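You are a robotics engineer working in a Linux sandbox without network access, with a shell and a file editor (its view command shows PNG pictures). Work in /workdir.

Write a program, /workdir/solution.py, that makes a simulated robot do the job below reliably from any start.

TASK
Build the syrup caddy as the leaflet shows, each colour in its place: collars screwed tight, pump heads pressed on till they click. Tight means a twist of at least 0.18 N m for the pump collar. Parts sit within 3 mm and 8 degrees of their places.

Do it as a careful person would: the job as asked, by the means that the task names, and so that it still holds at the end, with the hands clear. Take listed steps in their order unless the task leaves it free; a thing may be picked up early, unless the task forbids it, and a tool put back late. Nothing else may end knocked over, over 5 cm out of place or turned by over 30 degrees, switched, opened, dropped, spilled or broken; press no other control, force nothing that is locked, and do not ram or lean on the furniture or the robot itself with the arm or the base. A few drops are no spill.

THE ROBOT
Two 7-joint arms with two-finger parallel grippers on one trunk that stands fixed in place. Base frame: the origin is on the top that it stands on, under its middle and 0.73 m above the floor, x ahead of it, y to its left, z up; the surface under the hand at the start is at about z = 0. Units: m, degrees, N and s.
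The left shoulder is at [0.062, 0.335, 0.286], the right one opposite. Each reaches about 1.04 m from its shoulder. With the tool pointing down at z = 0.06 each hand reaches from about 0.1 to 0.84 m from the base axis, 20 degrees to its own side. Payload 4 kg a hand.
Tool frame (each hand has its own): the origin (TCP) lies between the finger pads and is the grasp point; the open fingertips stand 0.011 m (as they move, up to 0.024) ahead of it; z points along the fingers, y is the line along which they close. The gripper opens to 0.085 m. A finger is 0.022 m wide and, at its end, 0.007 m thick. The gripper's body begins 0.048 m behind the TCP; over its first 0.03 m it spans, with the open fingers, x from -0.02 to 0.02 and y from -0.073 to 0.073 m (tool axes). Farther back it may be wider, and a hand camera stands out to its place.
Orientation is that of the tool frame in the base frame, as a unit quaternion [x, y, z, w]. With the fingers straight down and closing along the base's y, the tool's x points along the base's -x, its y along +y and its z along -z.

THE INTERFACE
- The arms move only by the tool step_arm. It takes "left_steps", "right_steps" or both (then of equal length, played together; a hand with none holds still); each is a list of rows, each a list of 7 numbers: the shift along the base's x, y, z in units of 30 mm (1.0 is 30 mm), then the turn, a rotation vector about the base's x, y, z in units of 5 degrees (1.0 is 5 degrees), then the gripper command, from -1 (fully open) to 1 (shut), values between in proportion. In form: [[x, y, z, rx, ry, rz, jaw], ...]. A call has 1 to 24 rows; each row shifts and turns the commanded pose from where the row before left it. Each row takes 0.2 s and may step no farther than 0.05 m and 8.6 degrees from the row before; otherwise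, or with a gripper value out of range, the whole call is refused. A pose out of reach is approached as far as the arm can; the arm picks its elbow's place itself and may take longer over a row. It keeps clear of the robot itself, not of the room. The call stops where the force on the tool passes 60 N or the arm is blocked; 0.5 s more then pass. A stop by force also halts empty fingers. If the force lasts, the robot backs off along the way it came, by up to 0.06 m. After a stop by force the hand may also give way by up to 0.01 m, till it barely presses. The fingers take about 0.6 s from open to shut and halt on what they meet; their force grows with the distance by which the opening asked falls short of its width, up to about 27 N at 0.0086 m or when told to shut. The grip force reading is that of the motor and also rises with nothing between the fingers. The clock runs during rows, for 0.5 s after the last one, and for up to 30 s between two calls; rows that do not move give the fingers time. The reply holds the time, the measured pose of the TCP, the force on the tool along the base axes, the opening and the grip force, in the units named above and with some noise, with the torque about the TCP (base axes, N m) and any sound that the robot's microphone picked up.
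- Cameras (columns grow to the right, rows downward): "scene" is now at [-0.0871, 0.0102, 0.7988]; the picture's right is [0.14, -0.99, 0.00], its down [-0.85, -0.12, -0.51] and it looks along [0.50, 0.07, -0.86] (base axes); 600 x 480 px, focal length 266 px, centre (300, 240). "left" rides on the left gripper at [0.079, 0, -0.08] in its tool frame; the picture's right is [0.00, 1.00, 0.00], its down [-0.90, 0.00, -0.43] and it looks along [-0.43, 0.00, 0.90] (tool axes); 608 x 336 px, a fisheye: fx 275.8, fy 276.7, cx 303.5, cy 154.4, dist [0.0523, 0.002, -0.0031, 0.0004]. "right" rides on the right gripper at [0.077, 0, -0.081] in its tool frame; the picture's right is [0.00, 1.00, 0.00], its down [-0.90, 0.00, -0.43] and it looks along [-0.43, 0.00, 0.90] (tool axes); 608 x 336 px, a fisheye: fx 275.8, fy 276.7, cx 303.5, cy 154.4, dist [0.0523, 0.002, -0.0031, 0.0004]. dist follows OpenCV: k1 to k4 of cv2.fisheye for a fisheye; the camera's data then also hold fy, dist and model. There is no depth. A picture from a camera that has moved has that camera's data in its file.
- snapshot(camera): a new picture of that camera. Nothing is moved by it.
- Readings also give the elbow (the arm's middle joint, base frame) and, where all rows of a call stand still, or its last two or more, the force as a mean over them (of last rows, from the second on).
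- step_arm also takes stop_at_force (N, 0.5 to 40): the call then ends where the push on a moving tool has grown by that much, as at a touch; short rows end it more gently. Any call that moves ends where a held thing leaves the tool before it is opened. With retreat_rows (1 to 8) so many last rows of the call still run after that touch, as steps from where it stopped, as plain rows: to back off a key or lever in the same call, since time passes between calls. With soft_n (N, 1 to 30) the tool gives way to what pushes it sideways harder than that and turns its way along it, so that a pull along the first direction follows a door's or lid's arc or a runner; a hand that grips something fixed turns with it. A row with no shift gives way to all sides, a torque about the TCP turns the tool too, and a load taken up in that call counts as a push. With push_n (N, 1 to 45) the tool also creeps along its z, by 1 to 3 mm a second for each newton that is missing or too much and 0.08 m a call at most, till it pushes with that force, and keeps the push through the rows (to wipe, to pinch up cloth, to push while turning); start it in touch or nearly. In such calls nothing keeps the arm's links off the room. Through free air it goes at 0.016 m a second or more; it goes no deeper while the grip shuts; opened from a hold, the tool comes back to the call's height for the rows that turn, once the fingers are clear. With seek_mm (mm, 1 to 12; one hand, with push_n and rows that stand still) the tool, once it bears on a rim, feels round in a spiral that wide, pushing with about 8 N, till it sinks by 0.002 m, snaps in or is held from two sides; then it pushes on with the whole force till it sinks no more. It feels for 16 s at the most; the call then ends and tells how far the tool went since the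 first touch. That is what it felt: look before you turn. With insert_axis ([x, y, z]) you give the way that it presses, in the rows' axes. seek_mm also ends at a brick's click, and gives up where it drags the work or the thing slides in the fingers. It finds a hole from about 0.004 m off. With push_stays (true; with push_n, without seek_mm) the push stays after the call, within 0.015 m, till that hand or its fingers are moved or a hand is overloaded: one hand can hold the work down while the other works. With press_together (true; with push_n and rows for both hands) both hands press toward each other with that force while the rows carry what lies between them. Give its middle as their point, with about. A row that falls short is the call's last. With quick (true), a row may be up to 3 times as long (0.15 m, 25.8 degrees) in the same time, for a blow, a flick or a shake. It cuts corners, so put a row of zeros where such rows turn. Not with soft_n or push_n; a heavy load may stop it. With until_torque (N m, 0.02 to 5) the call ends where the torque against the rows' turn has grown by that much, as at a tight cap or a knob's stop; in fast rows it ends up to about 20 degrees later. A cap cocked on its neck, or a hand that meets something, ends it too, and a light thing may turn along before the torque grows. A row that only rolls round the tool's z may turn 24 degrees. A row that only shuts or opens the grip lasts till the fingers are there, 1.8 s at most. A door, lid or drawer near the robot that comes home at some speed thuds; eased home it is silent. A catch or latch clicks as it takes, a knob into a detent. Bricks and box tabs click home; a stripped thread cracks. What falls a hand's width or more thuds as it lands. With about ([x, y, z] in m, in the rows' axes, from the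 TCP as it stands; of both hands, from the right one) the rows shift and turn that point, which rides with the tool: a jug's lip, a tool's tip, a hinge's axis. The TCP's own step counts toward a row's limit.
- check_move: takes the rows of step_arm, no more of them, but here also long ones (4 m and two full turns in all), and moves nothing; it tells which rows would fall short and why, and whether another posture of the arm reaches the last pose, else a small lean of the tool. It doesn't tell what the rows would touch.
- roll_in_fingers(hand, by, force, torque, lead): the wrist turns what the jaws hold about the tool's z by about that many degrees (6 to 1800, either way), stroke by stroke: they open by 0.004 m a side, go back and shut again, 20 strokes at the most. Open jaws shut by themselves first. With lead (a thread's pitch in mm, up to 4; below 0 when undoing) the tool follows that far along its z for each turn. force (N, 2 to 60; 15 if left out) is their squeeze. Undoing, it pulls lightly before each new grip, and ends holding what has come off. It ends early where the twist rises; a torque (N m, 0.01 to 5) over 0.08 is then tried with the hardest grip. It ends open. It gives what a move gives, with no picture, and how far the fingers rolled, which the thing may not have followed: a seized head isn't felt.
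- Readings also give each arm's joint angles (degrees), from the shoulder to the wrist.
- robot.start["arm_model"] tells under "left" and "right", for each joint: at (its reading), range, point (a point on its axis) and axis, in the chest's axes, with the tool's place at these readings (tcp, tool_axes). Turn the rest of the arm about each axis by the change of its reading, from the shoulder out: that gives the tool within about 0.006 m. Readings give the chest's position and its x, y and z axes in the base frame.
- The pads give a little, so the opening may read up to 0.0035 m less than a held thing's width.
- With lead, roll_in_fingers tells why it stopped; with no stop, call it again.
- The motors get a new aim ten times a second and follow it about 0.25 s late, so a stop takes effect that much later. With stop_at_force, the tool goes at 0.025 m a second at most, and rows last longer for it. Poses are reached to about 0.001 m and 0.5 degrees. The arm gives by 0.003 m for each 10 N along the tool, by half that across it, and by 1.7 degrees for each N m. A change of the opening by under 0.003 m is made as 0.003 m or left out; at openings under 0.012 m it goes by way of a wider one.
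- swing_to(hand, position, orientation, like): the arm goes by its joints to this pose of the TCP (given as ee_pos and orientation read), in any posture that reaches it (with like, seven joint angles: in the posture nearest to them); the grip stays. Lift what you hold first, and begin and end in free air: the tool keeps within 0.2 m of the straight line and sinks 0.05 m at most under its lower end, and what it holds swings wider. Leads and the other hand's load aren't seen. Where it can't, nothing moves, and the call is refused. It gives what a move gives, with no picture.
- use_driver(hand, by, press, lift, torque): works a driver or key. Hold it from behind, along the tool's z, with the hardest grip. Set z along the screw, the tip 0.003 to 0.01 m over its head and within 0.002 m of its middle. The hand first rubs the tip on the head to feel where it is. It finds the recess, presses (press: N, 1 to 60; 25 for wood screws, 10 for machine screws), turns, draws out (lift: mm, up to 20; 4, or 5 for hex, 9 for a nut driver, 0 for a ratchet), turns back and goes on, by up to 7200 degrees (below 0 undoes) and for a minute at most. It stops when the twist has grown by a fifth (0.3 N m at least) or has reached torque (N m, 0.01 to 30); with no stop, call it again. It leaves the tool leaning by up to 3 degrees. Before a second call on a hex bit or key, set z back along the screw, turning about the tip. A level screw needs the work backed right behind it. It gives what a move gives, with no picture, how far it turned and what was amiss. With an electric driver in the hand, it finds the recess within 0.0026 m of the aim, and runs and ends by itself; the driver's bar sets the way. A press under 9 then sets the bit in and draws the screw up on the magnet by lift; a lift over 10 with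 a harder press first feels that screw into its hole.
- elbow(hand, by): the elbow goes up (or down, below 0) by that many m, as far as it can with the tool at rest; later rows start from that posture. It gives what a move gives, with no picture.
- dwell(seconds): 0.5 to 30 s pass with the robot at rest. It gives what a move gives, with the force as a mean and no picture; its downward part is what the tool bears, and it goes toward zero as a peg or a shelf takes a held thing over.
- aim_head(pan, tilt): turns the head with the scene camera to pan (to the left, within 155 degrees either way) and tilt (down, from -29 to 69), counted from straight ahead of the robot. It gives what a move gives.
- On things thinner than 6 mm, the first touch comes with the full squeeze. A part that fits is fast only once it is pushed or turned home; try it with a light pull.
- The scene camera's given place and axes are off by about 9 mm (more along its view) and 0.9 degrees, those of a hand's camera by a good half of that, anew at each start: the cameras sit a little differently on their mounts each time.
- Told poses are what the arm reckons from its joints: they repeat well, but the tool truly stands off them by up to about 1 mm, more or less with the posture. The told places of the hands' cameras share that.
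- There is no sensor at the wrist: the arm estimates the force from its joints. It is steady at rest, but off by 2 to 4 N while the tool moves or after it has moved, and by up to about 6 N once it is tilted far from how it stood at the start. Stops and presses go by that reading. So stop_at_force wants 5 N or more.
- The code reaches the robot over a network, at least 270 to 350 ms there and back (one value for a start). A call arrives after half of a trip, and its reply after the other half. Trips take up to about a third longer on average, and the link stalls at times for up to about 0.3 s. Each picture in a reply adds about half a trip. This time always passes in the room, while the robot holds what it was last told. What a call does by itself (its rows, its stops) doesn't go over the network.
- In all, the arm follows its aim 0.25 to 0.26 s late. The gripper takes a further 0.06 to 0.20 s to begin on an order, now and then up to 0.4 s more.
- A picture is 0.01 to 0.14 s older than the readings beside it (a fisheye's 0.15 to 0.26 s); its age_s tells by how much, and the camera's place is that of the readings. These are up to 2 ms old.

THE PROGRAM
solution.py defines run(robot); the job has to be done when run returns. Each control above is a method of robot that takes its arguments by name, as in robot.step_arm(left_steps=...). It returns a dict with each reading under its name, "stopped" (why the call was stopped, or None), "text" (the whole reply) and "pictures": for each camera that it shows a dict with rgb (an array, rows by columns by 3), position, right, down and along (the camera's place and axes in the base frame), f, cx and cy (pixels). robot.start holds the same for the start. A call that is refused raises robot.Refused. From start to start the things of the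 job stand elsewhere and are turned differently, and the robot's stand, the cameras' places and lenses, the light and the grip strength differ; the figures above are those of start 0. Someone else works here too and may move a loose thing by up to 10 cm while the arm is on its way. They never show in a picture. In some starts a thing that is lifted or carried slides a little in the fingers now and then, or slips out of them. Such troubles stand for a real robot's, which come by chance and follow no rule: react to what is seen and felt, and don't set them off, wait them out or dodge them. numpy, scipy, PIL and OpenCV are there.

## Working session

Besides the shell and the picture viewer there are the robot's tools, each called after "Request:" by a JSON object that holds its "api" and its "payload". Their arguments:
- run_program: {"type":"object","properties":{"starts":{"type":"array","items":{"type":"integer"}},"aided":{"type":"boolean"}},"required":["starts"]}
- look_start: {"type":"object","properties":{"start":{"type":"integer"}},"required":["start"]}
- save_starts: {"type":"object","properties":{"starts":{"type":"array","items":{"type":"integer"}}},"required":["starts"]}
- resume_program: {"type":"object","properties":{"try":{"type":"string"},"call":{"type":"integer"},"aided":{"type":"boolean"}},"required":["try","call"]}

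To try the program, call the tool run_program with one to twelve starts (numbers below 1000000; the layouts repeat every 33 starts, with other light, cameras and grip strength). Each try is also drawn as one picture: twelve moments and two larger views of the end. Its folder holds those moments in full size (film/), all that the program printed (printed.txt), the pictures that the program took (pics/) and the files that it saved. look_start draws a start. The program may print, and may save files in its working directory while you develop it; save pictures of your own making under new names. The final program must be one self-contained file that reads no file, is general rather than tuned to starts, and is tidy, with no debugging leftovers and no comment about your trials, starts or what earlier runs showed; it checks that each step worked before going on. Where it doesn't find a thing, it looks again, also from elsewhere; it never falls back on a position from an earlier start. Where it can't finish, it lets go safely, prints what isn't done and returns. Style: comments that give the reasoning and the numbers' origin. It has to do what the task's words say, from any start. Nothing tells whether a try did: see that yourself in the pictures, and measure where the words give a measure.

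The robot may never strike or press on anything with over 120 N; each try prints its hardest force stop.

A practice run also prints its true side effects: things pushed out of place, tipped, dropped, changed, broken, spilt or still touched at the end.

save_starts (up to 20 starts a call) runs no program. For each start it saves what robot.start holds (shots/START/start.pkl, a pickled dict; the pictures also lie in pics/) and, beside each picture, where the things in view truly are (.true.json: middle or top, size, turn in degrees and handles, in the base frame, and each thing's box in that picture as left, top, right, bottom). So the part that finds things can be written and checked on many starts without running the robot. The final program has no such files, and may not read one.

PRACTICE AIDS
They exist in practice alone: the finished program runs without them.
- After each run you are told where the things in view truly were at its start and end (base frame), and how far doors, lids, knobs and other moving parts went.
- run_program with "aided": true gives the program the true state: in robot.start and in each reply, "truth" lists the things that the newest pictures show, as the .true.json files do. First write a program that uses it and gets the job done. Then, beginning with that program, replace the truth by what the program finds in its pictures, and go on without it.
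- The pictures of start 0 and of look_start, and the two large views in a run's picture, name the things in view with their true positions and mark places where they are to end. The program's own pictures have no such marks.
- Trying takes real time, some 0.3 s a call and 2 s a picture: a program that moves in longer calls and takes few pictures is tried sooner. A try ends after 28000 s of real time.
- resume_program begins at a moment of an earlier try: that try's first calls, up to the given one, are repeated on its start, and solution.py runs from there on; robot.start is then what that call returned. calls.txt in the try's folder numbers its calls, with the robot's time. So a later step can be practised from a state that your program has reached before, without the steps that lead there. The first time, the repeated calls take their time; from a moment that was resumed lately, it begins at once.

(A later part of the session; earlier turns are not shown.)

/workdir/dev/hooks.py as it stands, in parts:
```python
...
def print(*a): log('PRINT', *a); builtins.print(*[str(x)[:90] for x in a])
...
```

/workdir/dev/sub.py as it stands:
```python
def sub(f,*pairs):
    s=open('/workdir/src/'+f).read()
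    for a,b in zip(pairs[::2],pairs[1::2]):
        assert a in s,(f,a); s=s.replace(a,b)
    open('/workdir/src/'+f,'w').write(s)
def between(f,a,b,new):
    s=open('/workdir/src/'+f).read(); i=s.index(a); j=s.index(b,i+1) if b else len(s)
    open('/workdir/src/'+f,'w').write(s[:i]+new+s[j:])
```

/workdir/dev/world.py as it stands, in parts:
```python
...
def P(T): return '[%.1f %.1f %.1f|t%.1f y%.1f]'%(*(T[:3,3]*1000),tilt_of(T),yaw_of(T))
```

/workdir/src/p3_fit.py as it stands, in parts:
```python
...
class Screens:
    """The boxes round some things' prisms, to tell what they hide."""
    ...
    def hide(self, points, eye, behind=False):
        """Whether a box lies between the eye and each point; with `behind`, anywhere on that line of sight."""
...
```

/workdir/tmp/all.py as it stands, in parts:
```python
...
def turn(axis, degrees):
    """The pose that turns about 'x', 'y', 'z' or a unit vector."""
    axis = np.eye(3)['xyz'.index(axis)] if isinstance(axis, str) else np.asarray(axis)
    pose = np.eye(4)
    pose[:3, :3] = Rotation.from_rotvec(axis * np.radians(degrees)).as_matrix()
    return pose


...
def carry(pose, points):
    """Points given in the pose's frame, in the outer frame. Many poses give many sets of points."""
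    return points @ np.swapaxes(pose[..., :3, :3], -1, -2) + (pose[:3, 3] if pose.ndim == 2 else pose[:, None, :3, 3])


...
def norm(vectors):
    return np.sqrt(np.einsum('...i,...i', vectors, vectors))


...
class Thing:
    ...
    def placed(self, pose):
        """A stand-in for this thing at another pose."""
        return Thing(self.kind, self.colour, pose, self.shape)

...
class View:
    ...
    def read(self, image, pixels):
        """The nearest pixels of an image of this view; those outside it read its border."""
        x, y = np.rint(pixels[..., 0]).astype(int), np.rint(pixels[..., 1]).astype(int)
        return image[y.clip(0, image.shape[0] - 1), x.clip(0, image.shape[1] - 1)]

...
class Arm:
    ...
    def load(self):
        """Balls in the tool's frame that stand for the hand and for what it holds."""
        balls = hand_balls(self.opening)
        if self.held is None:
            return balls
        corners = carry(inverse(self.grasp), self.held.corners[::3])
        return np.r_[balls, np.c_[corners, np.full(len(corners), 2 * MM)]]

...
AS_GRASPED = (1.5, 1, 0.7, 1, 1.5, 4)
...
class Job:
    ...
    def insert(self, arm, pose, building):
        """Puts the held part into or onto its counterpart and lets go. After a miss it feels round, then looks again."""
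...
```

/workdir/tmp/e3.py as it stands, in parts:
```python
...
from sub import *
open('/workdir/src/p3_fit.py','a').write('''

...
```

```bash
cd /workdir && grep -n "def turned_to_spout" -A60 src/*.py | cut -d- -f2- | cut -c1-170 | head -90; cat tmp/a.py
```

```text
src/p3_fit.py:189:def turned_to_spout(head, views, screens):
190-    """A head's pose, turned to where the pictures show its spout. That is too small a part of the outline for a fit to tell."""
191-    turns = np.arange(-180, 180, 4)
192-    poses = np.array([head.pose @ turn('z', by) for by in turns])
193-    # Five points along the spout have to show the colour, and those beside it should not; a hidden one tells nothing.
194-    probes = carry(poses, grid(np.linspace(19, 36, 5), [-9, -3, 0, 3, 9], [17]).reshape(-1, 3) * MM)
195-    body = Screens([Thing('head', pose=head.pose, shape=head.shape[:3])], -MM)
196-    total, count = 0.06, 0.1
197-    for view in views:
198-        pixels = view.project(probes)
199-        hidden = screens.hide(probes.reshape(-1, 3), view.eye) | body.hide(probes.reshape(-1, 3), view.eye)
200-        shown = view.read(view.clear, pixels) * ~hidden.reshape(len(turns), -1)
201-        total, count = total + shown * likeness(head.colour, view.colours(pixels)), count + shown
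202-    match = (total / count).reshape(-1, 5, 5)
203-    along = np.maximum(match[..., 2], 0.7 * match[..., 1:4].max(-1))        # a highlight may leave only its edges coloured
204-    scores = np.sort(along)[:, :2].mean(1) - 0.4 * match[..., ::4].mean((1, 2)) - np.abs(turns) / 2000
205-    best = scores.argmax()
206-    return poses[best] if abs(turns[best]) > 4 and scores[best] > scores[turns == 0] + 0.35 else head.pose
207-
208-
209-def lettering_up(pose, views, screens):
210-    """A plate's pose, or the same turned over if the pictures show its lettering in the lower half."""
211-    strokes = np.zeros(2)
212-    for view in views:
213-        side = np.sign(pose[:3, 1] @ (view.eye - pose[:3, 3]))
214-        points = carry(pose, grid(np.arange(-16, 17), [2 * side], [8, 11, 14, 22, 25, 28])[:, 0] * MM)
215-        pixels = view.project(points)
216-        shown = view.read(view.clear, pixels) * ~screens.hide(points.reshape(-1, 3), view.eye).reshape(-1, 6)
217-        # Pale strokes make steps along a line, which a highlight doesn't. They count where both halves show.
218-        steps = np.abs(np.diff(view.colours(pixels)[..., 2], axis=0)) * shown[1:] * shown[1:, ::-1]
219-        strokes += steps.reshape(-1, 2, 3).sum((0, 2))
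220-    return pose @ shift(z=36 * MM) @ turn('y', 180) if strokes[0] > strokes[1] + 1 else pose
221-
222-
223-@functools.cache
224-def skin_of(kind):
225-    """160 points spread evenly over a kind's surface, and their normals, as long as the area that each stands for."""
226-    part = Thing(kind, pose=shift())
227-    cell = part.reach / 30
228-    points = part.middle + cell * grid(*[np.arange(-30, 31)] * 3).reshape(-1, 3)
229-    points = points[np.abs(part.distance(points)) < cell / 2]
230-    chosen, gaps = [], np.full(len(points), np.inf)
231-    while len(chosen) < 160:
232-        chosen.append(points[gaps.argmax()])
233-        gaps = np.minimum(gaps, norm(points - chosen[-1]))
234-    chosen = np.array(chosen)
235-    normals = unit(part.distance(chosen[:, None] + cell * np.eye(3)) - part.distance(chosen[:, None] - cell * np.eye(3)))
236-    return chosen, normals * len(points) * cell ** 2 / len(chosen)
237-
238-
239-class Patches:
240-    """The patches of a part's colour that some views show round a spot. They rate many poses at once, edges aside."""
241-
242-    def __init__(self, part, spot, views, screens, alike):
243-        self.part, self.cell, self.sheets = part, part.reach / 20, []
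244-        for view in views:
245-            frame = shift(*view.eye) @ inverse(resting(spot - view.eye))
246-            across = np.arange(-44, 45) * self.cell
247-            points = carry(frame, grid(across, across, [norm(spot - view.eye)]).reshape(-1, 3))
248-            pixels = view.project(points)
249-            match, clear = view.read(view.mask(part.colour), pixels) / 255, view.read(view.clear, pixels)
import sys; sys.path.insert(0,'/workdir/dev')
from world import *
import re
ns=dict(vars(M)); s=open('/workdir/tmp/p3_before.py').read(); exec(s[s.index('def turned_to_spout'):s.index('def lettering_up')],ns); old=ns['turned_to_spout']
bare=Screens([]); n=0; tally={}
for d in sorted(glob.glob('/workdir/runs/01[6789]_*'))[int(sys.argv[1])::2]:
    D=load(d[14:]); seen=set()
    for f in D['fits']:
        if f[1]!='head' or f[0] in seen or not D['truths'][f[0]] or not f[6] or tuple(f[6][0])!=AS_GRASPED: continue
        seen.add(f[0]); v=D['V'][f[0]]; h=Thing('head',f[2],f[4])
        c=[x for x in D['truths'][f[0]] if 'pump head' in x['name']]
        if not c or f[5]<.3 or v.opening<.015: continue
        e=lambda T:min(1000*norm(carry(T,np.array([.013,0,.0115]))-x['centre']) for x in c)
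        for off in (0,30):
            g=h.placed(f[4]@turn('z',off)); a,b=e(old(g,[v],bare)),e(turned_to_spout(g,[v],bare))
            if e(f[4])>5: continue
            k=(off,a<e(f[4])+2,b<e(f[4])+2); tally[k]=tally.get(k,0)+1
            if off==0 and not(k[1] and k[2]): print(d[14:],f[0],P(f[4]),'%.1f old %.1f new %.1f'%(e(f[4]),a,b))
print(tally)
```

```bash
cd /workdir && cat src/p7_job.py | sed -n 1,330p
```

```text
# ----------------------------------------------------------------------------------------- the job

# The left hand's survey poses (x, y, z, yaw, pitch); the right hand takes their mirror images. They cover its
# half of the top from several sides, and most of them show the leaflet, whose print the calibration feeds on.
SURVEY = [(0.42, 0.06, 0.24, -10, 22), (0.40, 0.10, 0.27, 0, 0), (0.33, 0.03, 0.23, -15, -12),
          (0.42, 0.29, 0.30, 10, 0), (0.45, 0.00, 0.26, 55, 10), (0.33, 0.22, 0.29, 95, 0),
          (0.36, 0.30, 0.29, 170, 0), (0.30, 0.08, 0.27, -170, 0), (0.42, 0.20, 0.27, -65, 5)]

# How far each kind goes into or over its counterpart (mm), and how far above that it stops for a picture:
# high enough for the camera to see past it.
DEPTH = {'bottle': 32, 'pump': 96, 'collar': 46, 'head': 10, 'plate': 9}
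HOVER = {'bottle': 15, 'pump': 15, 'collar': 35, 'head': 35, 'plate': 20}
# The push that it gets (N), and how far above its place it may stop (mm): its own weight then takes it home.
PUSH = {'bottle': 15, 'pump': 8, 'collar': 8, 'head': 20, 'plate': 8}
SHORT = {'bottle': 15, 'pump': 15, 'collar': 4, 'head': 7, 'plate': 3.5}
UNSEEN = 7 * MM         # a slide along the fingers up to this long looks much like none
THREAD = 9 * MM         # three turns of 3 mm
LOOSE = {'collar': THREAD, 'head': 6 * MM}      # how much higher these sit till they are made fast
TIGHT = 0.28            # N m: the 0.18 that is asked for and a margin for the wrist's estimate

# Slack of a held part along the tool's axes. One picture tells depth and lean poorly, and the grasp tells them well.
AS_GRASPED = (1.5, 1, 0.7, 1, 1.5, 4)
SLID = (3, 0.7, 4, 1.5, 10, 8)      # the pads leave a part free in their own plane,
ROCKED = (3, 1.5, 4, 4, 8, 6)       # and a bottle can also rock on its round shoulder


def nearest_alike(kind, pose, former):
    """Of the poses that the part's symmetry makes alike, the one nearest to a former pose."""
    between = pose[:3, :3].T @ former[:3, :3]
    angle = np.degrees(np.arctan2(between[1, 0] - between[0, 1], between[0, 0] + between[1, 1]))
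    step = 360 / SYMMETRY[kind] if SYMMETRY[kind] < 24 else 0.01
    return pose @ turn('z', step * round(angle / step))


class Job:
    def __init__(self, robot):
        self.world, readings = World(), dict(robot.start)
        self.arms = left, right = [Arm(name, robot, readings, self.world) for name in ('left', 'right')]
        left.other, right.other = right, left
        self.planner = Planner(self.world, self.arms)
        self.parts = []
        # The robot's own fixed parts: the two shoulder columns and the scene camera's pole between them.
        self.world.things += [rod(arm.chain.shoulder * (1, 1, 0), arm.chain.shoulder, 100) for arm in self.arms]
        self.world.things.append(rod(np.zeros(3), np.array([-0.06, 0, 0.9]), 100))

    # ------------------------------------------------------------------------------------ finding

    def survey(self, arm):
        arm.other.rest()
        arm.rise()
        views = []
        for x, y, z, yaw, pitch in SURVEY:
            with contextlib.suppress(Barred):
                arm.travel(arm.raised(tool_pose(x, y * arm.side, z, yaw * arm.side, pitch)))
                views.append(self.look(arm))
        return views

    def learn_room(self):
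        world = self.world
        world.read_leaflet(np.concatenate([calibrate(self.survey(arm)) for arm in self.arms]))
        world.map_room()
        world.caddy = Thing('caddy', 'metal')
        self.parts = [Thing(kind, {'pump': 'white', 'collar': 'black'}.get(kind, colour), seat=seat_of(kind, place))
                      for kind in SEATS for place, colour in enumerate(world.order)]
        # The big things come first, so that it is known what they hide.
        for thing in [world.caddy] + sorted(self.parts, key=lambda part: ('bottle', 'pump', 'head', 'plate', 'collar').index(part.kind)):
            thing.sure = self.recognise(thing) > 0.45
            if thing.pose is not None and in_holder(thing, thing.pose):
                world.things.append(Thing(HOLDERS[thing.kind], 'grey', upright(thing.pose)))
        self.find_missing()

    def recognise(self, thing, anyhow=False, near=None):
        """Gives the thing the pose that best fits the pictures since it last moved; returns how well it fits."""
        world = self.world
        if thing in world.things:
            world.things.remove(thing)
        views = world.views[thing.since:]
        found = [world.find_caddy(thing, views) if thing is world.caddy else world.find_part(thing, views, anyhow, near)]
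        if thing.pose is not None and thing is not world.caddy:
            # A part that has slipped may have dropped back into its holder, or into its place.
            feet = world.empty_holders(thing) + [moved(world.caddy.pose @ thing.seat, LOOSE.get(thing.kind, 0.0) * UP)]
            found += [world.fit_standing(thing, foot, views) for foot in feet if norm((foot - thing.pose)[:2, 3]) < 0.06]
            found.append(world.doubted(thing, *world.refit(thing, views), views))
        pose, share = max(found, key=lambda one: one[1])
        if pose is not None:
            self.place(thing, pose)
            world.things.append(thing)
        return share

    def place(self, thing, pose):
        """Notes a new pose. What is built into the caddy goes with it."""
        if thing is self.world.caddy and thing.pose is not None:
            for part in self.parts:
                if part.built:
                    part.pose = pose @ inverse(thing.pose) @ part.pose
        thing.pose = pose

    def lose(self, thing):
        thing.sure, thing.since = False, len(self.world.views)

    def look(self, arm):
        """Takes a picture, and notes loose parts that are no longer where it should show them."""
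        view = arm.look()
        if arm.held is not None:
            view.cover(arm.held)
        for part in self.parts:
            if part.sure and not part.built and part.kind != 'pump' and not self.holder_of(part) and view.number > part.found + 2:
                probes = carry(part.pose, np.concatenate([part.middle + out * (part.corners - part.middle) for out in (0.5, 0.85)]))
                pixels = view.project(probes)
                shown = (view.read(view.clear, pixels) > 0) & ~self.world.screens(part).hide(probes, view.eye)
                if norm(part.centre - view.eye) < 0.35 and shown.mean() > 0.7 and view.read(view.mask(part.colour), pixels[shown]).mean() < 15:
                    part.sure, part.since = False, view.number
        return view

    def holder_of(self, part):
        return next((arm for arm in self.arms if arm.held is part), None)

    def lookers(self, y):
        """The arms to look with, the nearer first. An arm with a load looks itself rather than wait high up."""
        return [arm for arm in self.arms if arm.held is not None] or sorted(self.arms, key=lambda arm: -arm.side * y)

    def look_at(self, spot):
        """Three pictures of a spot from as different sides as can be reached."""
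        world = self.world
        for arm in self.lookers(spot[1]):
            tools = np.array([tool_pose(0, 0, 0, yaw, pitch) for yaw in range(0, 360, 20) for pitch in (-20, 0, 15, 30)])
            # This ray, in the tool's frame, passes well above the fingertips in the picture.
            eye, ray = np.array([0.079, 0, -0.08]), tools[:, :3, :3] @ np.array([-0.25, 0, 0.97])
            tools = moved(tools, spot - 0.22 * ray - carry(tools, eye[None])[:, 0])
            tools = moved(tools, ray * ((arm.raised(tools) - tools)[:, 2, 3] / ray[:, 2])[:, None])
            joints, room = arm.chain.solve(tools)
            balls = np.concatenate([arm.chain.balls(joints)[1], carry_balls(tools, arm.load())], 1)
            obstacles = [thing for thing in world.things if thing is not arm.held] + arm.other.parked
            screens = Screens([thing for thing in world.things if thing.distance(spot) > 0.02])
            eyes = carry(tools, eye[None])[:, 0]
            worth = np.array([-9.0 if screens.hide(spot[None], one)[0] else -2 * norm(one - spot) for one in eyes])
            worth[(room < 5) | (world.clearance(balls, obstacles) < 0.02)] = -9
            if np.sum(worth > -9) < 3:
                continue
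            arm.other.rest()
            arm.rise()
            earlier = [spot - view.eye for view in world.views[-3:] if norm(spot - view.eye) < 0.35] or [-UP]
            first = len(world.views)
            for _ in range(6):
                novelty = np.min([angle_between(ray, one) for one in earlier], 0).clip(None, 50) / 40
                best = np.argmax(worth + novelty - 0.1 * np.abs(joints - arm.joints).max(1))
                if worth[best] == -9 or len(world.views) == first + 3:
                    break
                worth[best] = -9
                earlier.append(ray[best])
                with contextlib.suppress(Barred):
                    arm.travel(tools[best])
                    self.look(arm)
            return

    def find(self, thing):
        """Looks for a thing where it is thought to be, then all over the top, and last wherever it seems to be."""
        share, last = 0.0, None if thing.pose is None else thing.centre
        for count, surveyor in enumerate([None, None, *self.lookers(0 if thing.pose is None else thing.pose[1, 3]), None]):
            if surveyor:
                self.survey(surveyor)
                self.recognise(thing)
            if thing.pose is not None:
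                spot = thing.centre * (1, 1, 0) + min(thing.centre[2], 0.04) * UP
                self.look_at(spot)
                share = self.recognise(thing, True, last if count < 2 else None)
                if share > (0.3 if thing.kind == 'plate' else 0.4) and norm((thing.centre - spot)[:2]) < 0.08:
                    break
        thing.sure = share > 0.3
        if not thing.sure:
            raise Trouble(f"the {thing} can't be found")
        thing.found = len(self.world.views)

    def find_missing(self):
        for thing in [self.world.caddy] + self.parts:
            if not thing.sure:
                self.find(thing)

    def confirm(self, part, view):
        """Refines a part's pose with a close picture. False if it isn't there."""
        world = self.world
        screens = world.screens(part)
        if in_holder(part, part.pose):
            pose, _ = world.fit_standing(part, upright(part.pose), world.views[part.since:])
            pose, share = fit(part, pose, [view], screens, (3, 3, 0.3, 0.5, 0.5, 4), (5, 3, 2, 2))
        else:
            seen, share = fit(part, part.pose, [view], screens, (5, 5, 1, 3, 3, 10))
            if share < 0.2 or norm(carry(seen, part.middle) - part.centre) > 10 * MM:
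                return False
            views = world.views[part.since:]
            pose, _ = max(world.fit_at(part, part.centre, views), world.refit(part, views), key=lambda one: one[1])
            # The other pictures settle how it rests; this one shares the hand's own error and settles where.
            pose, share = fit(part, pose, [view], screens, (3, 3, 0.3, 0.5, 0.5, 5), (3, 3, 2, 2))
        if share > 0.2:
            part.pose = nearest_alike(part.kind, pose, part.pose)
        return share > 0.2

    def measure_held(self, arm):
        """Takes a picture and finds from it how the part sits in the fingers, where it may have slid or swung."""
        part, view, bare = arm.held, arm.look(), Screens([])
        pose, share = fit(part, part.pose, [view], bare, AS_GRASPED, (8, 5, 3, 2, 2), arm.tool)
        slack = ROCKED if part.kind == 'bottle' else SLID
        other, better = search(part, part.pose, view, bare, slack, arm.tool)
        if better < 0.5 or share < 0.35:
            pads = shift(z=0.01)
            starts = [moved(arm.tool @ pads @ turn('y', swung) @ inverse(pads) @ inverse(arm.grasp), -slid * UP)
                      for slid in (0, 0.007, 0.014, 0.021) for swung in (-30, -16, -8, 0, 8, 16, 30)]
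            other, better = max([(other, better)] + [search(part, start, view, bare, slack, arm.tool, 2) for start in starts],
                                key=lambda one: one[1])
        # Even on a part that hasn't moved the free fit gains up to 0.3, by drifting up to 5 mm along the line of sight.
        distance, angle = apart(nearest_alike(part.kind, other, pose), pose)
        if better > max(share + 0.2, 0.45 if share > 0.15 else 0) and (share < 0.3 or distance > UNSEEN or angle > 9):
            pose, share = other, better
        if part.kind == 'head' and share > 0.3 and arm.width > 15 * MM:     # a finger may have pushed the spout aside
            pose, share = fit(part, turned_to_spout(part.placed(pose), [view], bare), [view], bare, (0.3, 0.3, 0.3, 0.3, 0.3, 4), (3, 2), arm.tool)
        if share > 0.15:
            part.pose, arm.grasp = pose, inverse(pose) @ arm.tool
        view.cover(part)
        return view

    def measure_seat(self, part, view):
        """The pose that the part is to take, from a close picture of what it goes into or onto."""
        world, caddy = self.world, self.world.caddy
        screens = world.screens(caddy, part)
        pose, share = fit(caddy, caddy.pose, [view], screens, (3, 3, 0.3, 0.1, 0.1, 1.5), (5, 3, 2, 1.5, 1.5))
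        if share > 0.22 and norm((pose - caddy.pose)[:3, 3]) < 6 * MM:
            self.place(caddy, moved(pose, (caddy.pose - pose)[2, 3] * UP))      # it can only slide
        elif view.number > caddy.found + 3:     # if it has only just been found, this picture merely shows too little of it
            self.lose(caddy)
            raise Trouble("the caddy isn't where it was")
        goal = caddy.pose @ part.seat
        # A bottle has a millimetre of play in its socket, and a pump as much in the neck: follow them upward.
        for kind in {'pump': ['bottle'], 'collar': ['bottle', 'pump'], 'head': ['collar', 'pump']}.get(part.kind, ()):
            below = self.part_at(kind, part)
            shown = Thing('stem', 'white') if kind == 'pump' else below
            start = moved(caddy.pose @ below.seat, (goal - caddy.pose @ part.seat)[:3, 3])
            pose, share = fit(shown, start, [view], world.screens(below, part), (1, 1, 0.3, 0.5, 0.5, 1), (3, 3, 2, 2))
            if share > 0.25:
                goal[:2, 3] = carry(pose, shown.corners[-1, 2] * UP)[:2]
            elif kind == 'bottle' and part.kind == 'pump' and share < 0.2:
                below.built = False
                self.lose(below)
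                raise Trouble(f"the {below} isn't in its socket")
        return goal

    def part_at(self, kind, neighbour):
        """The part of that kind that belongs to the same bottle."""
        return next(part for part in self.parts if part.kind == kind and part.seat[0, 3] == neighbour.seat[0, 3])

    # ----------------------------------------------------------------------------------- handling

    def fly_to(self, arm, tool):
        """Brings the hand to free air above a pose."""
        arm.other.rest()
        if norm((tool - arm.tool)[:2, 3]) > 0.01 or apart(tool, arm.tool)[1] > 10:
            arm.rise()
            arm.travel(arm.raised(tool))

    def come_over(self, arm, tool):
        """Brings the hand down to a pose from above, feeling for anything that isn't expected there."""
        self.fly_to(arm, tool)
        arm.go(tool, within=3 * MM, step=0.006, stop_at_force=12)

    def pick(self, part):
        for _ in range(6):
            self.find_missing()
            arm, grasp = self.planner.to_pick(part)
            planned = part.pose
            arm.make_ready(grasp.width + GAP)
            # Someone may have moved things meanwhile: look before going down among them, and again from near by.
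            self.fly_to(arm, planned @ grasp.pose @ shift(z=-BACK))
            self.look(arm)
            if not all(other.sure for other in self.parts):
                continue
            self.come_over(arm, planned @ grasp.pose @ shift(z=-BACK))
            view = self.look(arm)
            if not self.confirm(part, view):
                part.sure, part.since = False, view.number
                self.planner.failed.append(planned @ grasp.pose)
                continue
            part.sure, tool = True, part.pose @ grasp.pose
            if apart(part.pose, planned)[1] > 12 or not all(other.sure for other in self.parts) \
                    or self.planner.rate(arm, part, tool[None], np.array([grasp.width]), measured=True)[0] == np.inf:
                continue
            for holder in self.world.things:
                if holder.kind == HOLDERS.get(part.kind) and norm((holder.pose - part.pose)[:3, 3]) < 0.01:
                    holder.pose = upright(part.pose)
            self.planner.failed.append(tool)
            self.lose(part)
            arm.go(tool @ shift(z=-BACK), within=1.5 * MM)
            self.take(arm, part, grasp, tool)
            self.planner.failed.pop()
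            arm.rise(0.02)
            self.measure_held(arm)
            return arm
        raise Trouble(f"the {part} doesn't keep still for a grasp")

    def take(self, arm, part, grasp, tool):
        """Goes in along the fingers and shuts them. If that doesn't work, it comes out the same way."""
        start = arm.tool
        try:
            arm.go(tool, within=MM, step=0.004, stop_at_force=9)
            if grasp.feel:
                arm.grip(grasp.width + 7 * MM)
                arm.line(tool @ shift(z=grasp.feel), step=0.001, stop_at_force=5)
            arm.grip(0)
            # The pads give by up to 3.5 mm. A bottle is 4 mm narrower below its shoulder, a slanting plate wider.
            least, most = {'bottle': (-8, 3), 'plate': (-4, 5)}.get(part.kind, (-4, 3))
            if not max(grasp.width + least * MM, MM) < arm.opening < grasp.width + most * MM:
                raise Trouble(f"the fingers didn't close on the {part} as they should")
        except Trouble:
            arm.grip(grasp.width + GAP)
            arm.go(start, within=10 * MM, step=0.015)
            raise
        # The pads have centred the part; along them it is still where it was seen.
        off = carry(inverse(tool), arm.tool[:3, 3]) * (1, 0, 1)
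        arm.held, arm.grasp, arm.width, arm.mishaps, part.sure = part, grasp.pose @ shift(*off), arm.opening, 0, True

    def let_go(self, arm):
        part, arm.held = arm.held, None
        self.lose(part)
        arm.grip(max(arm.width, 6 * MM) + GAP)
        arm.go(arm.tool @ shift(z=-BACK), within=5 * MM, step=0.015)
        part.sure = True

    def hover(self, arm, pose):
        """Brings the held part to a pose and returns a picture from there. If it has slid, that is put right first."""
        for _ in range(3):
```

```bash
cd /workdir && cat src/p7_job.py | sed -n 330,610p
```

```text
        for _ in range(3):
            self.come_over(arm, pose @ arm.grasp)
            view = self.measure_held(arm)
            distance, angle = apart(arm.held.pose, pose)
            if distance < 6 * MM and angle < 6:
                break
        return view

    def lower(self, arm, pose, depth, force):
        """Lowers the held part over the last `depth` to a pose, or till it touches."""
        tool = pose @ arm.grasp
        arm.go(moved(tool, (depth + 6 * MM) * UP), within=MM, step=0.006, stop_at_force=12)
        # A push on a chamfer shifts the part toward the hole, so the next one may get further.
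        for _ in range(3):
            before = arm.tool[2, 3]
            stopped = arm.line(moved(tool, -3 * MM * UP), step=0.0025, stop_at_force=force)['stopped']
            if not stopped or before - arm.tool[2, 3] < MM or (arm.tool - tool)[2, 3] < 4 * MM:
                break

    def insert(self, arm, pose, building):
        """Puts the held part into or onto its counterpart and lets go. After a miss it feels round, then looks again."""
        part = arm.held
        depth, short = DEPTH[part.kind] * MM, SHORT[part.kind] * MM
        rest = THREAD * UP * (part.kind == 'collar')
        for spiral in (4, 6):
            view = self.hover(arm, moved(pose, rest + (depth + HOVER[part.kind] * MM) * UP))
            if building:
                pose = nearest_alike(part.kind, self.measure_seat(part, view), pose)
            aim = moved(pose, rest)
            self.lower(arm, aim, depth, 6 if part.kind == 'head' else PUSH[part.kind])
            felt = False
            if part.kind == 'head' or (part.pose - aim)[2, 3] > short:
                reply = arm.feel_in(PUSH[part.kind], spiral)
                part.fast, felt = 'snap' in str(reply.get('heard')), 'sank' in (reply['stopped'] or '')
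            # Where the hand felt it go in, the part may be as much lower as it can slide in the fingers unseen.
            if part.fast or (part.pose - aim)[2, 3] < short + UNSEEN * felt or part.kind == 'head' and self.sticks(arm):
                self.let_go(arm)
                part.pose = aim
                return
            arm.go(moved(aim @ arm.grasp, (depth + 8 * MM) * UP), within=10 * MM, step=0.006)
        arm.mishaps += 1
        if building:
            self.lose(self.world.caddy)
        raise Trouble(f"the {part} doesn't go in")

    def sticks(self, arm):
        """Whether a head that stopped high is on its stem all the same. If so, the bottle follows a short lift."""
        start, lift = arm.tool, (DEPTH['head'] + 2) * MM * UP
        arm.go(moved(start, lift), within=2 * MM, step=0.003)
        view = arm.look()
        view.cover(arm.held)
        below = [self.part_at(kind, arm.held) for kind in ('bottle', 'collar')]
        screens = self.world.screens(arm.held, self.part_at('pump', arm.held), *below)
        stayed, rose = (sum(fit(part, moved(part.pose, by), [view], screens, (1, 1, 1, 1, 1, 1), (3, 3, 2, 2))[1] for part in below)
                        for by in (0 * lift, lift))
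        if rose > stayed:
            arm.line(start, step=0.002, stop_at_force=8)
        return rose > stayed

    def press_head(self, arm, head):
        """Presses a head that sits loose on its stem with the shut fingertips, which can't slide as a grip does."""
        tools = spins(head.pose, 24) @ tool_pose(0, 0, 0.023 + 0.024)       # the head's height and the fingertips' reach
        tool = tools[self.planner.rate(arm, head, moved(tools, 0.01 * UP), np.zeros(len(tools))).argmin()]
        arm.make_ready(0)
        self.come_over(arm, moved(tool, 0.02 * UP))
        reply = arm.line(moved(tool, -0.014 * UP), step=0.002, stop_at_force=34)
        head.fast = 'snap' in str(reply.get('heard'))
        # The snap may have gone unheard; but a head that bears this push at its place is on.
        head.fast |= bool(reply['stopped']) and (arm.tool - tool)[2, 3] < 2.5 * MM
        arm.go(moved(tool, BACK * UP), within=5 * MM, step=0.015)
        if not head.fast:
            raise Trouble(f"the {head} doesn't snap on")

    def tighten(self, arm, collar):
        """Rolls the collar down its thread till the wrist feels the twist."""
        tools = spins(collar.pose, 24) @ grasps_of('collar')[0].pose
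        joints, room = arm.chain.solve(tools)
        tool = tools[np.argmin(np.abs(joints[:, 6]) + 9 * (room < 5))]      # each stroke turns the wrist by 120 degrees
        arm.make_ready(36 * MM + GAP)
        self.come_over(arm, tool @ shift(z=-BACK))
        view = self.look(arm)
        pose, share = fit(collar, collar.pose, [view], self.world.screens(collar), (2, 2, 1, 1, 1, 1), (5, 3, 2, 2))
        if share < 0.2:
            collar.sure = False
            raise Trouble("the collar isn't on its neck")
        tool[:2, 3] = pose[:2, 3]
        arm.go(tool @ shift(z=-BACK), within=MM)
        arm.go(tool, within=MM, step=0.004, stop_at_force=9)
        rolled = 0.0
        while rolled < 2200 and not collar.fast:
            reply = arm.call('roll_in_fingers', hand=arm.name, by=1200, force=20, torque=TIGHT, lead=3)
            rolled, collar.fast = rolled + max(reply['fingers rolled'], 100), 'torque' in (reply['stopped'] or '')
        self.lose(collar)
        arm.go(arm.tool @ shift(z=-BACK), within=5 * MM, step=0.015)
        if not collar.fast:
            raise Trouble("the collar doesn't get tight")
        collar.pose, collar.sure = self.world.caddy.pose @ collar.seat, True

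    def set_down(self, arm, pose):
        part = arm.held
        if in_holder(part, pose):
            self.insert(arm, pose, False)
        else:
            self.hover(arm, moved(pose, 0.03 * UP))
            self.lower(arm, pose, 4 * MM, 6)
            if (part.pose - pose)[2, 3] > 8 * MM:
                raise Trouble(f'something is in the way of the {part}')
            self.let_go(arm)
            part.pose = pose
        self.look(arm)

    def get_rid(self, arm):
        """Frees the hand: on a stage if that can be done, else by laying the part down however it is held."""
        part = arm.held
        try:
            arm.rise()
            self.measure_held(arm)
            self.set_down(arm, self.planner.to_go_on(arm, afresh=True)[1])
        except Trouble:
            if arm.held is not None:
                tool = self.planner.to_be_rid(arm)
                self.come_over(arm, moved(tool, 0.04 * UP))
                arm.line(moved(tool, -0.01 * UP), step=0.0025, stop_at_force=7)
                self.let_go(arm)
                part.sure = False

    def hand_over(self, giver, grasp):
        part, taker = giver.held, giver.other
        pose = self.planner.meeting(giver, grasp)
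        taker.rest()
        giver.rise()
        giver.travel(pose @ giver.grasp)
        self.measure_held(giver)
        tool = part.pose @ grasp.pose
        taker.make_ready(grasp.width + GAP)
        taker.travel(tool @ shift(z=-1.5 * BACK))
        self.take(taker, part, grasp, tool)
        self.let_go(giver)
        giver.go(giver.tool @ shift(z=-0.5 * BACK), within=10 * MM)
        giver.rest()
        self.measure_held(taker)

    def is_at_place(self, part, high=0.0):
        """Whether the part is in or on its counterpart, or up to `high` above that.

        There it is held to a millimetre or so; the 5 mm and 10 degrees only allow for the pictures' error.
        """
        goal = self.world.caddy.pose @ part.seat
        goal = moved(goal, np.clip((part.pose - goal)[2, 3], 0, high) * UP)
        distance, angle = apart(nearest_alike('collar' if part.kind == 'head' else part.kind, part.pose, goal), goal)
        return distance < 5 * MM and angle < 10 and not self.holder_of(part)

    def bring(self, part):
        """Takes the part and gets it to its place, if need be by way of a stage or of the other hand."""
        for _ in range(5):
            arm = self.holder_of(part) or self.pick(part)
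            self.find_missing()
            way, target = self.planner.to_go_on(arm)
            if way == 'build':
                self.insert(arm, target, True)
                return arm
            (self.hand_over if way == 'pass' else self.set_down)(arm, target)
        raise Trouble(f"the {part} doesn't get to its place")

    def check(self, part, view):
        """Measures a part that has been let go at its place."""
        before = self.world.caddy.pose
        self.measure_seat(part, view)
        if not part.built:      # it may have dragged the caddy along
            part.pose = self.world.caddy.pose @ inverse(before) @ part.pose
        if part.kind == 'head':
            part.pose = turned_to_spout(part, self.world.views[part.since:], self.world.screens(part))
        shown = Thing('pump', 'white', shape=part.shape[3:]) if part.kind == 'pump' else part
        pose, share = fit(shown, part.pose, [view], self.world.screens(part), (2, 2, 1, 2, 2, 6), (5, 3, 2, 2))
        if share > 0.2:
            part.pose = pose
        if share < 0.2 or not self.is_at_place(part, 0.0 if part.fast else LOOSE.get(part.kind, 0.0)):
            part.sure = False
            raise Trouble(f"the {part} doesn't seem to sit right")

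    def aim_spout(self, arm, head):
        """Turns a head on its stem till the spout points over the slot."""
        goal = self.world.caddy.pose @ head.seat
        goal[:3, 3] = head.pose[:3, 3]
        grasps = [grasp for grasp in grasps_of('head') if grasp.style[:2] == (0, 0)]
        costs = sum(self.planner.rate(arm, head, pose @ np.array([grasp.pose for grasp in grasps]), np.full(len(grasps), 28 * MM))
                    for pose in (head.pose, goal))
        grasp = grasps[np.argmin(costs + [grasp.cost for grasp in grasps])]
        arm.make_ready(grasp.width + GAP)
        self.come_over(arm, head.pose @ grasp.pose @ shift(z=-BACK))
        self.take(arm, head, grasp, head.pose @ grasp.pose)
        try:
            arm.go(goal @ grasp.pose)
        finally:
            self.let_go(arm)

    def build_in(self, part):
        """Goes on from wherever the part is now."""
        self.find_missing()
        arm = self.lookers(self.world.caddy.pose[1, 3])[0]
        if not self.is_at_place(part, LOOSE.get(part.kind, 0.0)):
            arm = self.bring(part)
            self.check(part, self.look(arm))
        part.fast &= self.is_at_place(part)
        if part.kind in LOOSE and not part.fast:
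            (self.tighten if part.kind == 'collar' else self.press_head)(arm, part)
            self.check(part, self.look(arm))
        if part.kind == 'head' and apart(part.pose, self.world.caddy.pose @ part.seat)[1] > 5:
            self.aim_spout(arm, part)
            self.check(part, self.look(arm))
            return
        part.built = True

    def review(self):
        """Looks at the finished caddy from three sides; a part that doesn't show at its place counts as not built."""
        world, first = self.world, len(self.world.views)
        self.look_at(world.caddy.pose[:3, 3] + 0.07 * UP)
        views = world.views[first:]
        for part in self.parts if views else ():
            if part.kind != 'pump':     # little shows of a pump, but its head sits on it
                share = max(fit(part, part.pose, [view], world.screens(part), (3, 3, 1, 1, 1, 3), (5, 3, 2, 2))[1] for view in views)
                if share < 0.15:
                    part.built, part.sure, part.since = False, False, first
                elif part.kind == 'head':
                    part.pose = turned_to_spout(part, views, world.screens(part))
                    part.built = apart(part.pose, world.caddy.pose @ part.seat)[1] < 7

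    def build(self):
        """The leaflet's steps in their order. Within a step the order is free, so a part that is hemmed in can wait."""
        self.learn_room()
        # The middle comes last: while its slot is empty, a plate can pass through it from one arm to the other.
        queue = [self.parts[first + place] for first in range(0, len(self.parts), 3) for place in (2, 0, 1)]
        tries, reviewed = dict.fromkeys(queue, 0), False
        while not (reviewed and all(part.built for part in queue)):
            waiting = [part for part in queue if not part.built]
            part = waiting[0] if waiting else None
            if part is not None:
                tries[part] += 1
            try:
                for arm in self.arms:
                    if arm.held is not None and (arm.held is not part or arm.mishaps > 1):
                        self.get_rid(arm)
                if part is None:
                    reviewed = True
                    self.review()
                else:
                    self.build_in(part)
            except Trouble as trouble:
                print(f'Trying again: {trouble}.')
                for arm in self.arms:
                    arm.mishaps += 1
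                if isinstance(trouble, NoWay) and part is not None and not self.holder_of(part):
                    queue.sort(key=lambda other: (list(SEATS).index(other.kind), other is part))
                    part.sure, self.planner.bold = False, tries[part] > 1
            if part is not None and not part.built and tries[part] > 9:
                raise Trouble(f"the {part} couldn't be built in")
            self.planner.bold &= part is not None and not part.built

    def clear_hands(self):
        for arm in sorted(self.arms, key=lambda arm: arm.held is None):
            try:
                if arm.held is not None:
                    self.get_rid(arm)
                arm.rest()
            except Trouble as trouble:
                print(f'While clearing the hands: {trouble}.')


def run(robot):
    job = Job(robot)
    try:
        job.build()
        print('The caddy is built.')
    except Trouble as trouble:
        print(f'Stopped: {trouble}. Not done:', ', '.join(str(part) for part in job.parts if not part.built) or 'anything')
    job.clear_hands()
```

```bash
cd /workdir && cat > tmp/a3.py <<'EOF'
import sys; sys.path.insert(0,'/workdir/dev')
from world import *
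s=open('/workdir/src/p3_fit.py').read(); s=s[s.index('def turned_to_spout'):s.index('def lettering_up')]
F={}
for k in (0.0,0.45,0.55,0.7):
    ns=dict(vars(M)); exec(s.replace('0.7 * match',f'{k} * match'),ns); F[k]=ns['turned_to_spout']
bare=Screens([]); tally={}
for d in sorted(glob.glob('/workdir/runs/01[6789]_*'))[int(sys.argv[1])::2]:
    D=load(d[14:]); seen=set()
    for f in D['fits']:
        if f[1]!='head' or f[0] in seen or not D['truths'][f[0]] or not f[6] or tuple(f[6][0])!=AS_GRASPED: continue
        seen.add(f[0]); v=D['V'][f[0]]; h=Thing('head',f[2],f[4])
        c=[x for x in D['truths'][f[0]] if 'pump head' in x['name']]
        if not c or f[5]<.3 or v.opening<.015: continue
        e=lambda T:min(1000*norm(carry(T,np.array([.013,0,.0115]))-x['centre']) for x in c)
        if e(f[4])>5: continue
        for off in (0,30):
            g=h.placed(f[4]@turn('z',off))
            for k,fn in F.items():
                ok=e(fn(g,[v],bare))<e(f[4])+2
                t=tally.setdefault((off,k),[0,0]); t[0]+=ok; t[1]+=1
                if off==0 and not ok: print(d[14:],f[0],k)
print(tally)
EOF
export OMP_NUM_THREADS=1; (python3 tmp/a3.py 0 > tmp/o0 2>&1 & python3 tmp/a3.py 1 > tmp/o1 2>&1; wait); cat tmp/o0 tmp/o1
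```

```text
018_start108 156 0.0
{(0, 0.0): [np.int64(121), 122], (0, 0.45): [np.int64(122), 122], (0, 0.55): [np.int64(122), 122], (0, 0.7): [np.int64(122), 122], (30, 0.0): [np.int64(101), 122], (30, 0.45): [np.int64(101), 122], (30, 0.55): [np.int64(101), 122], (30, 0.7): [np.int64(103), 122]}
017_start112 88 0.0
017_start112 88 0.45
017_start112 88 0.55
017_start112 88 0.7
017_start112 101 0.0
019_start141 96 0.0
{(0, 0.0): [np.int64(98), 101], (0, 0.45): [np.int64(100), 101], (0, 0.55): [np.int64(100), 101], (0, 0.7): [np.int64(100), 101], (30, 0.0): [np.int64(85), 101], (30, 0.45): [np.int64(85), 101], (30, 0.55): [np.int64(85), 101], (30, 0.7): [np.int64(85), 101]}
```

```bash
cd /workdir && cat tmp/a2.py; sed -n 1,60p dev/off.py | cut -c1-200
```

```text
import sys; sys.path.insert(0,'/workdir/dev')
from world import *
ims=[]
for run,n in (('018_start108',156),('019_start141',96),('018_start77',142),('017_start69',98)):
    D=load(run); f=[f for f in D['fits'] if f[0]==n and f[1]=='head'][0]; v=D['V'][n]; h=Thing('head',f[2],f[4])
    im=draw(v,[h],k=2); draw(v,[h.placed(turned_to_spout(h,[v],Screens([])))],im,2,col=(255,0,255)); ims.append(im[272:,330:900])
save('a',ims,2)
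"""offline harness"""
import sys,glob,pickle,time,os
src=''.join(open(f).read() for f in sorted(glob.glob('/workdir/src/p*.py')))
open('/workdir/tmp/all%d.tmp'%os.getpid(),'w').write(src); os.replace('/workdir/tmp/all%d.tmp'%os.getpid(),'/workdir/tmp/all.py')
sys.path.insert(0,'/workdir/tmp'); sys.path.insert(0,'/workdir/dev')
sys.dont_write_bytecode=True
from all import *
import all as M
from viz import sheet
ALLT=pickle.load(open('/workdir/tmp/allt.pkl','rb'))
RUNS={int(d.split('start')[1]):d for d in sorted(glob.glob('/workdir/runs/00[89]_start*')+glob.glob('/workdir/runs/01[01]_start*')) if os.path.exists(d+'/shots.pkl')}
def qpose(p,q):
    T=shift(*p); T[:3,:3]=Rotation.from_quat(q).as_matrix(); return T
def views_of(n,cache=True):
    S=pickle.load(open(RUNS[n]+'/shots.pkl','rb')); cams={h:Camera() for h in('left','right')}
    V=[View(i,s,cams[s['cam']],qpose(s['read'][s['cam']+'_ee_pos'],s['read'][s['cam']+'_orientation']),s['read'][s['cam']+'_grip_width']) for i,s in enumerate(S)]
    f=f'/workdir/tmp/c{n}.pkl'
    if cache and os.path.exists(f): C=pickle.load(open(f,'rb'))
    else:
        C={}
        for h in cams: sp=calibrate([v for v in V if v.camera is cams[h]]); C[h]=(cams[h].mount,sp)
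        pickle.dump(C,open(f,'wb'))
    for h in cams: cams[h].mount=C[h][0]
    return V,np.concatenate([C[h][1] for h in cams])
def bright(im,g=.7): return (255*(im/255.)**g).astype(np.uint8)
def draw(v,things,im=None,k=1,W=None,col=(0,255,255)):
    if im is None: im=cv2.resize(bright(v.rgb),None,fx=k,fy=k,interpolation=cv2.INTER_CUBIC)
    for t in things:
        if (t.centre-v.eye)@v.pose[:3,2]<0.03: continue
        p,_,_=outline(t,t.pose,v.eye,0.008)
        if W is not None: p=p[~W.screens(t).hide(p,v.eye)]
        for x,y in (v.project(p)+.5)*k-.5: cv2.circle(im,(int(round(x)),int(round(y))),0,col,-1)
    return im
def crop(v,t,W=None,k=3,r=45,things=None):
    im=draw(v,things or [t],k=k,W=W); x,y=np.rint(v.project(t.centre)*k).astype(int); R=r*k
    im=cv2.copyMakeBorder(im,R,R,R,R,0); x=np.clip(x,0,608*k); y=np.clip(y,0,336*k); return np.ascontiguousarray(im[y:y+2*R,x:x+2*R])
NAMES={'bottle':'bottle','pump':'syrup pump','collar':'collar','head':'pump head','plate':'name plate','caddy':'caddy'}
def tcentre(t): return carry(t.pose,np.array([.013,0,.0115])) if t.kind=='head' else t.centre
def err(t,L):
    c=[x for x in L if NAMES[t.kind] in x['name'] and (t.kind not in('bottle','plate') or t.colour in x['name'])]
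    x=min(c,key=lambda x:norm(tcentre(t)-x['centre'])); e=(tcentre(t)-x['centre'])*1000
    dy=0
    if x['tilt']<3 and t.kind in('bottle','head','plate','caddy'):
        per={'bottle':90,'plate':180}.get(t.kind,360); dy=(yaw_of(t.pose)-x['yaw']+(90 if t.kind=='head' else 0)+per/2)%per-per/2
    return e,dy,tilt_of(t.pose),x['tilt']
def load(run):
    D=pickle.load(open(f'/workdir/runs/{run}/dump.pkl','rb')); V=[]; cams={}
    for i,d in enumerate(D['views']):
        v=View.__new__(View); v.number=i; v.tool=d['tool']; v.opening=d['opening']; v.rgb=d['rgb']; v.focal=d['focal']; v.middle=d['middle']; v.series=d['series']; v.told=d['told']
        v.camera=cams.setdefault(d['mount'].tobytes(),Camera(d['mount'],d['white'])); v._clear=None; v._masks={}; V.append(v)
    D['V']=V; return D
def showfits(D,nums,k=2,box=None,kinds=None):
    ims=[]
    for n in nums:
        v=D['V'][n]; im=cv2.resize(bright(v.rgb),None,fx=k,fy=k,interpolation=cv2.INTER_CUBIC); best={}
        for f in D['fits']:
            if f[0]==n and (kinds is None or f[1] in kinds) and f[5]>=best.get(f[1:3],(0,)*6)[5]: best[f[1:3]]=f
        for f in best.values(): draw(v,[Thing(f[1],f[2],f[4])],im,k,col=(255,0,255) if f[1]=='caddy' else (0,255,255))
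        if box: im=im[box[1]*k:box[3]*k,box[0]*k:box[2]*k]
        im=np.ascontiguousarray(im); cv2.putText(im,str(n),(4,16),0,.6,(255,255,0),2); ims.append(im)
```

```bash
cd /workdir && sed -i "s/for run,n in (.*):$/for run,n in (('017_start112',88),('017_start112',101)):/" tmp/a2.py && OMP_NUM_THREADS=1 python3 tmp/a2.py
```

```text
(no output)
```

View /workdir/tmp/a.png

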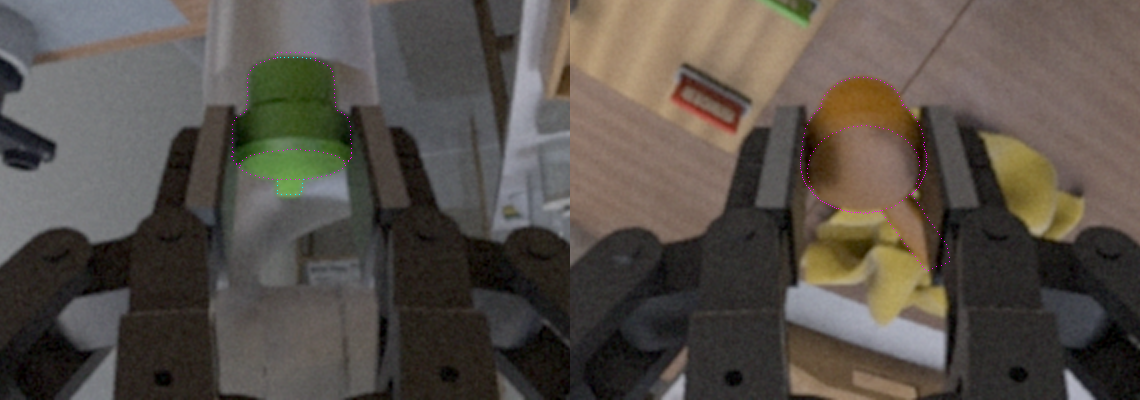

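```bash
cd /workdir && cat > tmp/a4.py <<'EOF'
import sys; sys.path.insert(0,'/workdir/dev')
from world import *
s=open('/workdir/src/p3_fit.py').read(); s=s[s.index('def turned_to_spout'):s.index('def lettering_up')]
s=s.replace("    best = scores.argmax()\n","    best = scores.argmax()\n    np.set_printoptions(precision=2,suppress=True,linewidth=200); print(turns[best],scores[best],scores[turns==0]); print(match[turns==0][0].T); print(count.reshape(-1,5,5)[turns==0][0].T); print(match[best].T);print(count.reshape(-1,5,5)[best].T)\n")
ns=dict(vars(M)); exec(s,ns)
D=load('017_start112'); n=88
for f in D['fits']:
    if f[0]==n and f[1]=='head': print(P(f[4]),f[5],f[6][0] if f[6] else None)
f=[f for f in D['fits'] if f[0]==n and f[1]=='head'][0]; v=D['V'][n]; h=Thing('head',f[2],f[4])
ns['turned_to_spout'](h,[v],Screens([]))
print([ (x['name'],x['centre'],x['yaw'],x['tilt']) for x in D['truths'][n] if 'head' in x['name']])
EOF
OMP_NUM_THREADS=1 python3 tmp/a4.py
```

```text
[197.5 -375.1 202.7|t0.4 y161.1] 0.6198471432925705 (1.5, 1, 0.7, 1, 1.5, 4)
[197.3 -375.5 202.8|t1.6 y159.9] 0.650776709090013 (3, 0.7, 4, 1.5, 10, 8)
[197.5 -375.2 202.7|t0.4 y161.1] 0.6262850205428262 (0.3, 0.3, 0.3, 0.3, 0.3, 4)
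-180 0.7664677464691075 [0.35]
[[0.6  0.6  0.96 0.89 0.05]
 [0.6  0.6  0.96 0.96 0.96]
 [0.6  0.6  0.96 0.96 0.96]
 [0.6  0.6  0.96 0.96 0.96]
 [0.6  0.6  0.96 0.96 0.05]]
[[0.1 0.1 1.1 1.1 1.1]
 [0.1 0.1 1.1 1.1 1.1]
 [0.1 0.1 1.1 1.1 1.1]
 [0.1 0.1 1.1 1.1 1.1]
 [0.1 0.1 1.1 1.1 1.1]]
[[0.84 0.05 0.05 0.05 0.05]
 [0.96 0.96 0.96 0.96 0.96]
 [0.96 0.96 0.96 0.96 0.96]
 [0.96 0.96 0.96 0.96 0.96]
 [0.96 0.49 0.05 0.05 0.05]]
[[1.1 1.1 1.1 1.1 1.1]
 [1.1 1.1 1.1 1.1 1.1]
 [1.1 1.1 1.1 1.1 1.1]
 [1.1 1.1 1.1 1.1 1.1]
 [1.1 1.1 1.1 1.1 1.1]]
[('pump head', [0.188, -0.371, 0.213], -109.0, 0), ('pump head', [0.44, -0.409, 0.021], -28.0, 0), ('pump head', [0.378, -0.131, 0.162], -90.0, 0)]
```

```bash
cd /workdir && grep -n "class Screens" -A28 src/p*.py | cut -d- -f3- | cut -c1-160; cat > tmp/a3.py <<'EOF'
import sys; sys.path.insert(0,'/workdir/dev')
from world import *
s=open('/workdir/src/p3_fit.py').read(); s=s[s.index('def turned_to_spout'):s.index('def lettering_up')]
F={}
for k,t in (('now',s),('both',s.replace("body.hide(probes.reshape(-1, 3), view.eye)","body.hide(2 * probes.reshape(-1, 3) - view.eye, view.eye)"))):
    ns=dict(vars(M)); exec(t,ns); F[k]=ns['turned_to_spout']
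bare=Screens([]); tally={}
for d in sorted(glob.glob('/workdir/runs/01[6789]_*'))[int(sys.argv[1])::2]:
    D=load(d[14:]); seen=set()
    for f in D['fits']:
        if f[1]!='head' or f[0] in seen or not D['truths'][f[0]] or not f[6] or tuple(f[6][0])!=AS_GRASPED: continue
        seen.add(f[0]); v=D['V'][f[0]]; h=Thing('head',f[2],f[4])
        c=[x for x in D['truths'][f[0]] if 'pump head' in x['name']]
        if not c or f[5]<.3 or v.opening<.015: continue
        e=lambda T:min(1000*norm(carry(T,np.array([.013,0,.0115]))-x['centre']) for x in c)
        if e(f[4])>5: continue
        for off in (0,30,180):
            g=h.placed(f[4]@turn('z',off))
            for k,fn in F.items():
                ok=bool(e(fn(g,[v],bare))<e(f[4])+2)
                t=tally.setdefault((off,k),[0,0]); t[0]+=ok; t[1]+=1
                if off==0 and not ok: print(d[14:],f[0],k)
print(tally)
EOF
export OMP_NUM_THREADS=1; (python3 tmp/a3.py 0 > tmp/o0 2>&1 & python3 tmp/a3.py 1 > tmp/o1 2>&1; wait); cat tmp/o0 tmp/o1
```

```text
src/p3_fit.py:39:class Screens:
    """The boxes round some things' prisms, to tell what they hide."""

    def __init__(self, things, grow=0.0):
        boxes = [(thing.pose @ shift(*prism.middle), prism.half + grow) for thing in things for prism in thing.shape]
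        self.poses = np.array([pose for pose, _ in boxes]).reshape(-1, 4, 4)
        self.halves = np.array([half for _, half in boxes]).reshape(-1, 3)

    def hide(self, points, eye, behind=False):
        """Whether a box lies between the eye and each point; with `behind`, anywhere on that line of sight."""
        if not len(points) or not len(self.poses):
            return np.zeros(len(points), bool)
        # Only the boxes that reach into the cone from the eye to the points need testing.
        to_boxes, ahead = self.poses[:, :3, 3] - eye, unit(points.mean(0) - eye)
        widths = np.degrees(np.pi / 2 * norm(self.halves) / norm(to_boxes))
        near = angle_between(to_boxes, ahead) < widths + angle_between(points - eye, ahead).max()
        axes, halves = self.poses[near, :3, :3].transpose(2, 0, 1), self.halves[near].T[..., None]
        start, way = -np.sum(axes * to_boxes[near], -1, keepdims=True), axes @ (points - eye).T + 1e-12
        a, b = (-halves - start) / way, (halves - start) / way
        enter, leave = np.minimum(a, b).max(0), np.maximum(a, b).min(0)
        return ((enter < leave) & ((enter < 1) | behind) & (leave > 0)).any(0)


def outline(thing, pose, eye, spacing):
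    """Points on the thing's edges as seen from the eye, `spacing` radians apart.

    Returns the points, their outward normals and whether each lies on the outer outline.
    """
    ahead = unit(carry(pose, thing.middle) - eye)
{(0, 'now'): [122, 122], (0, 'both'): [122, 122], (30, 'now'): [103, 122], (30, 'both'): [103, 122], (180, 'now'): [112, 122], (180, 'both'): [107, 122]}
017_start112 88 now
{(0, 'now'): [100, 101], (0, 'both'): [101, 101], (30, 'now'): [85, 101], (30, 'both'): [85, 101], (180, 'now'): [88, 101], (180, 'both'): [82, 101]}
```

```bash
cd /workdir && python3 - <<'EOF'
import sys; sys.path.insert(0,'dev')
from sub import *
sub('p3_fit.py', "body.hide(probes.reshape(-1, 3), view.eye)", "body.hide(probes.reshape(-1, 3), view.eye, True)",
 "    # Five points along the spout have to show the colour, and those beside it should not; a hidden one tells nothing.\n",
 "    # Five points along the spout have to show the colour, and those beside it should not.\n    # One that is hidden, or in line with the head's own body, tells nothing.\n")
EOF
sh dev/mk.sh; python3 -c "import ast;ast.parse(open('solution.py').read())"
```

```text
2303 solution.py
```

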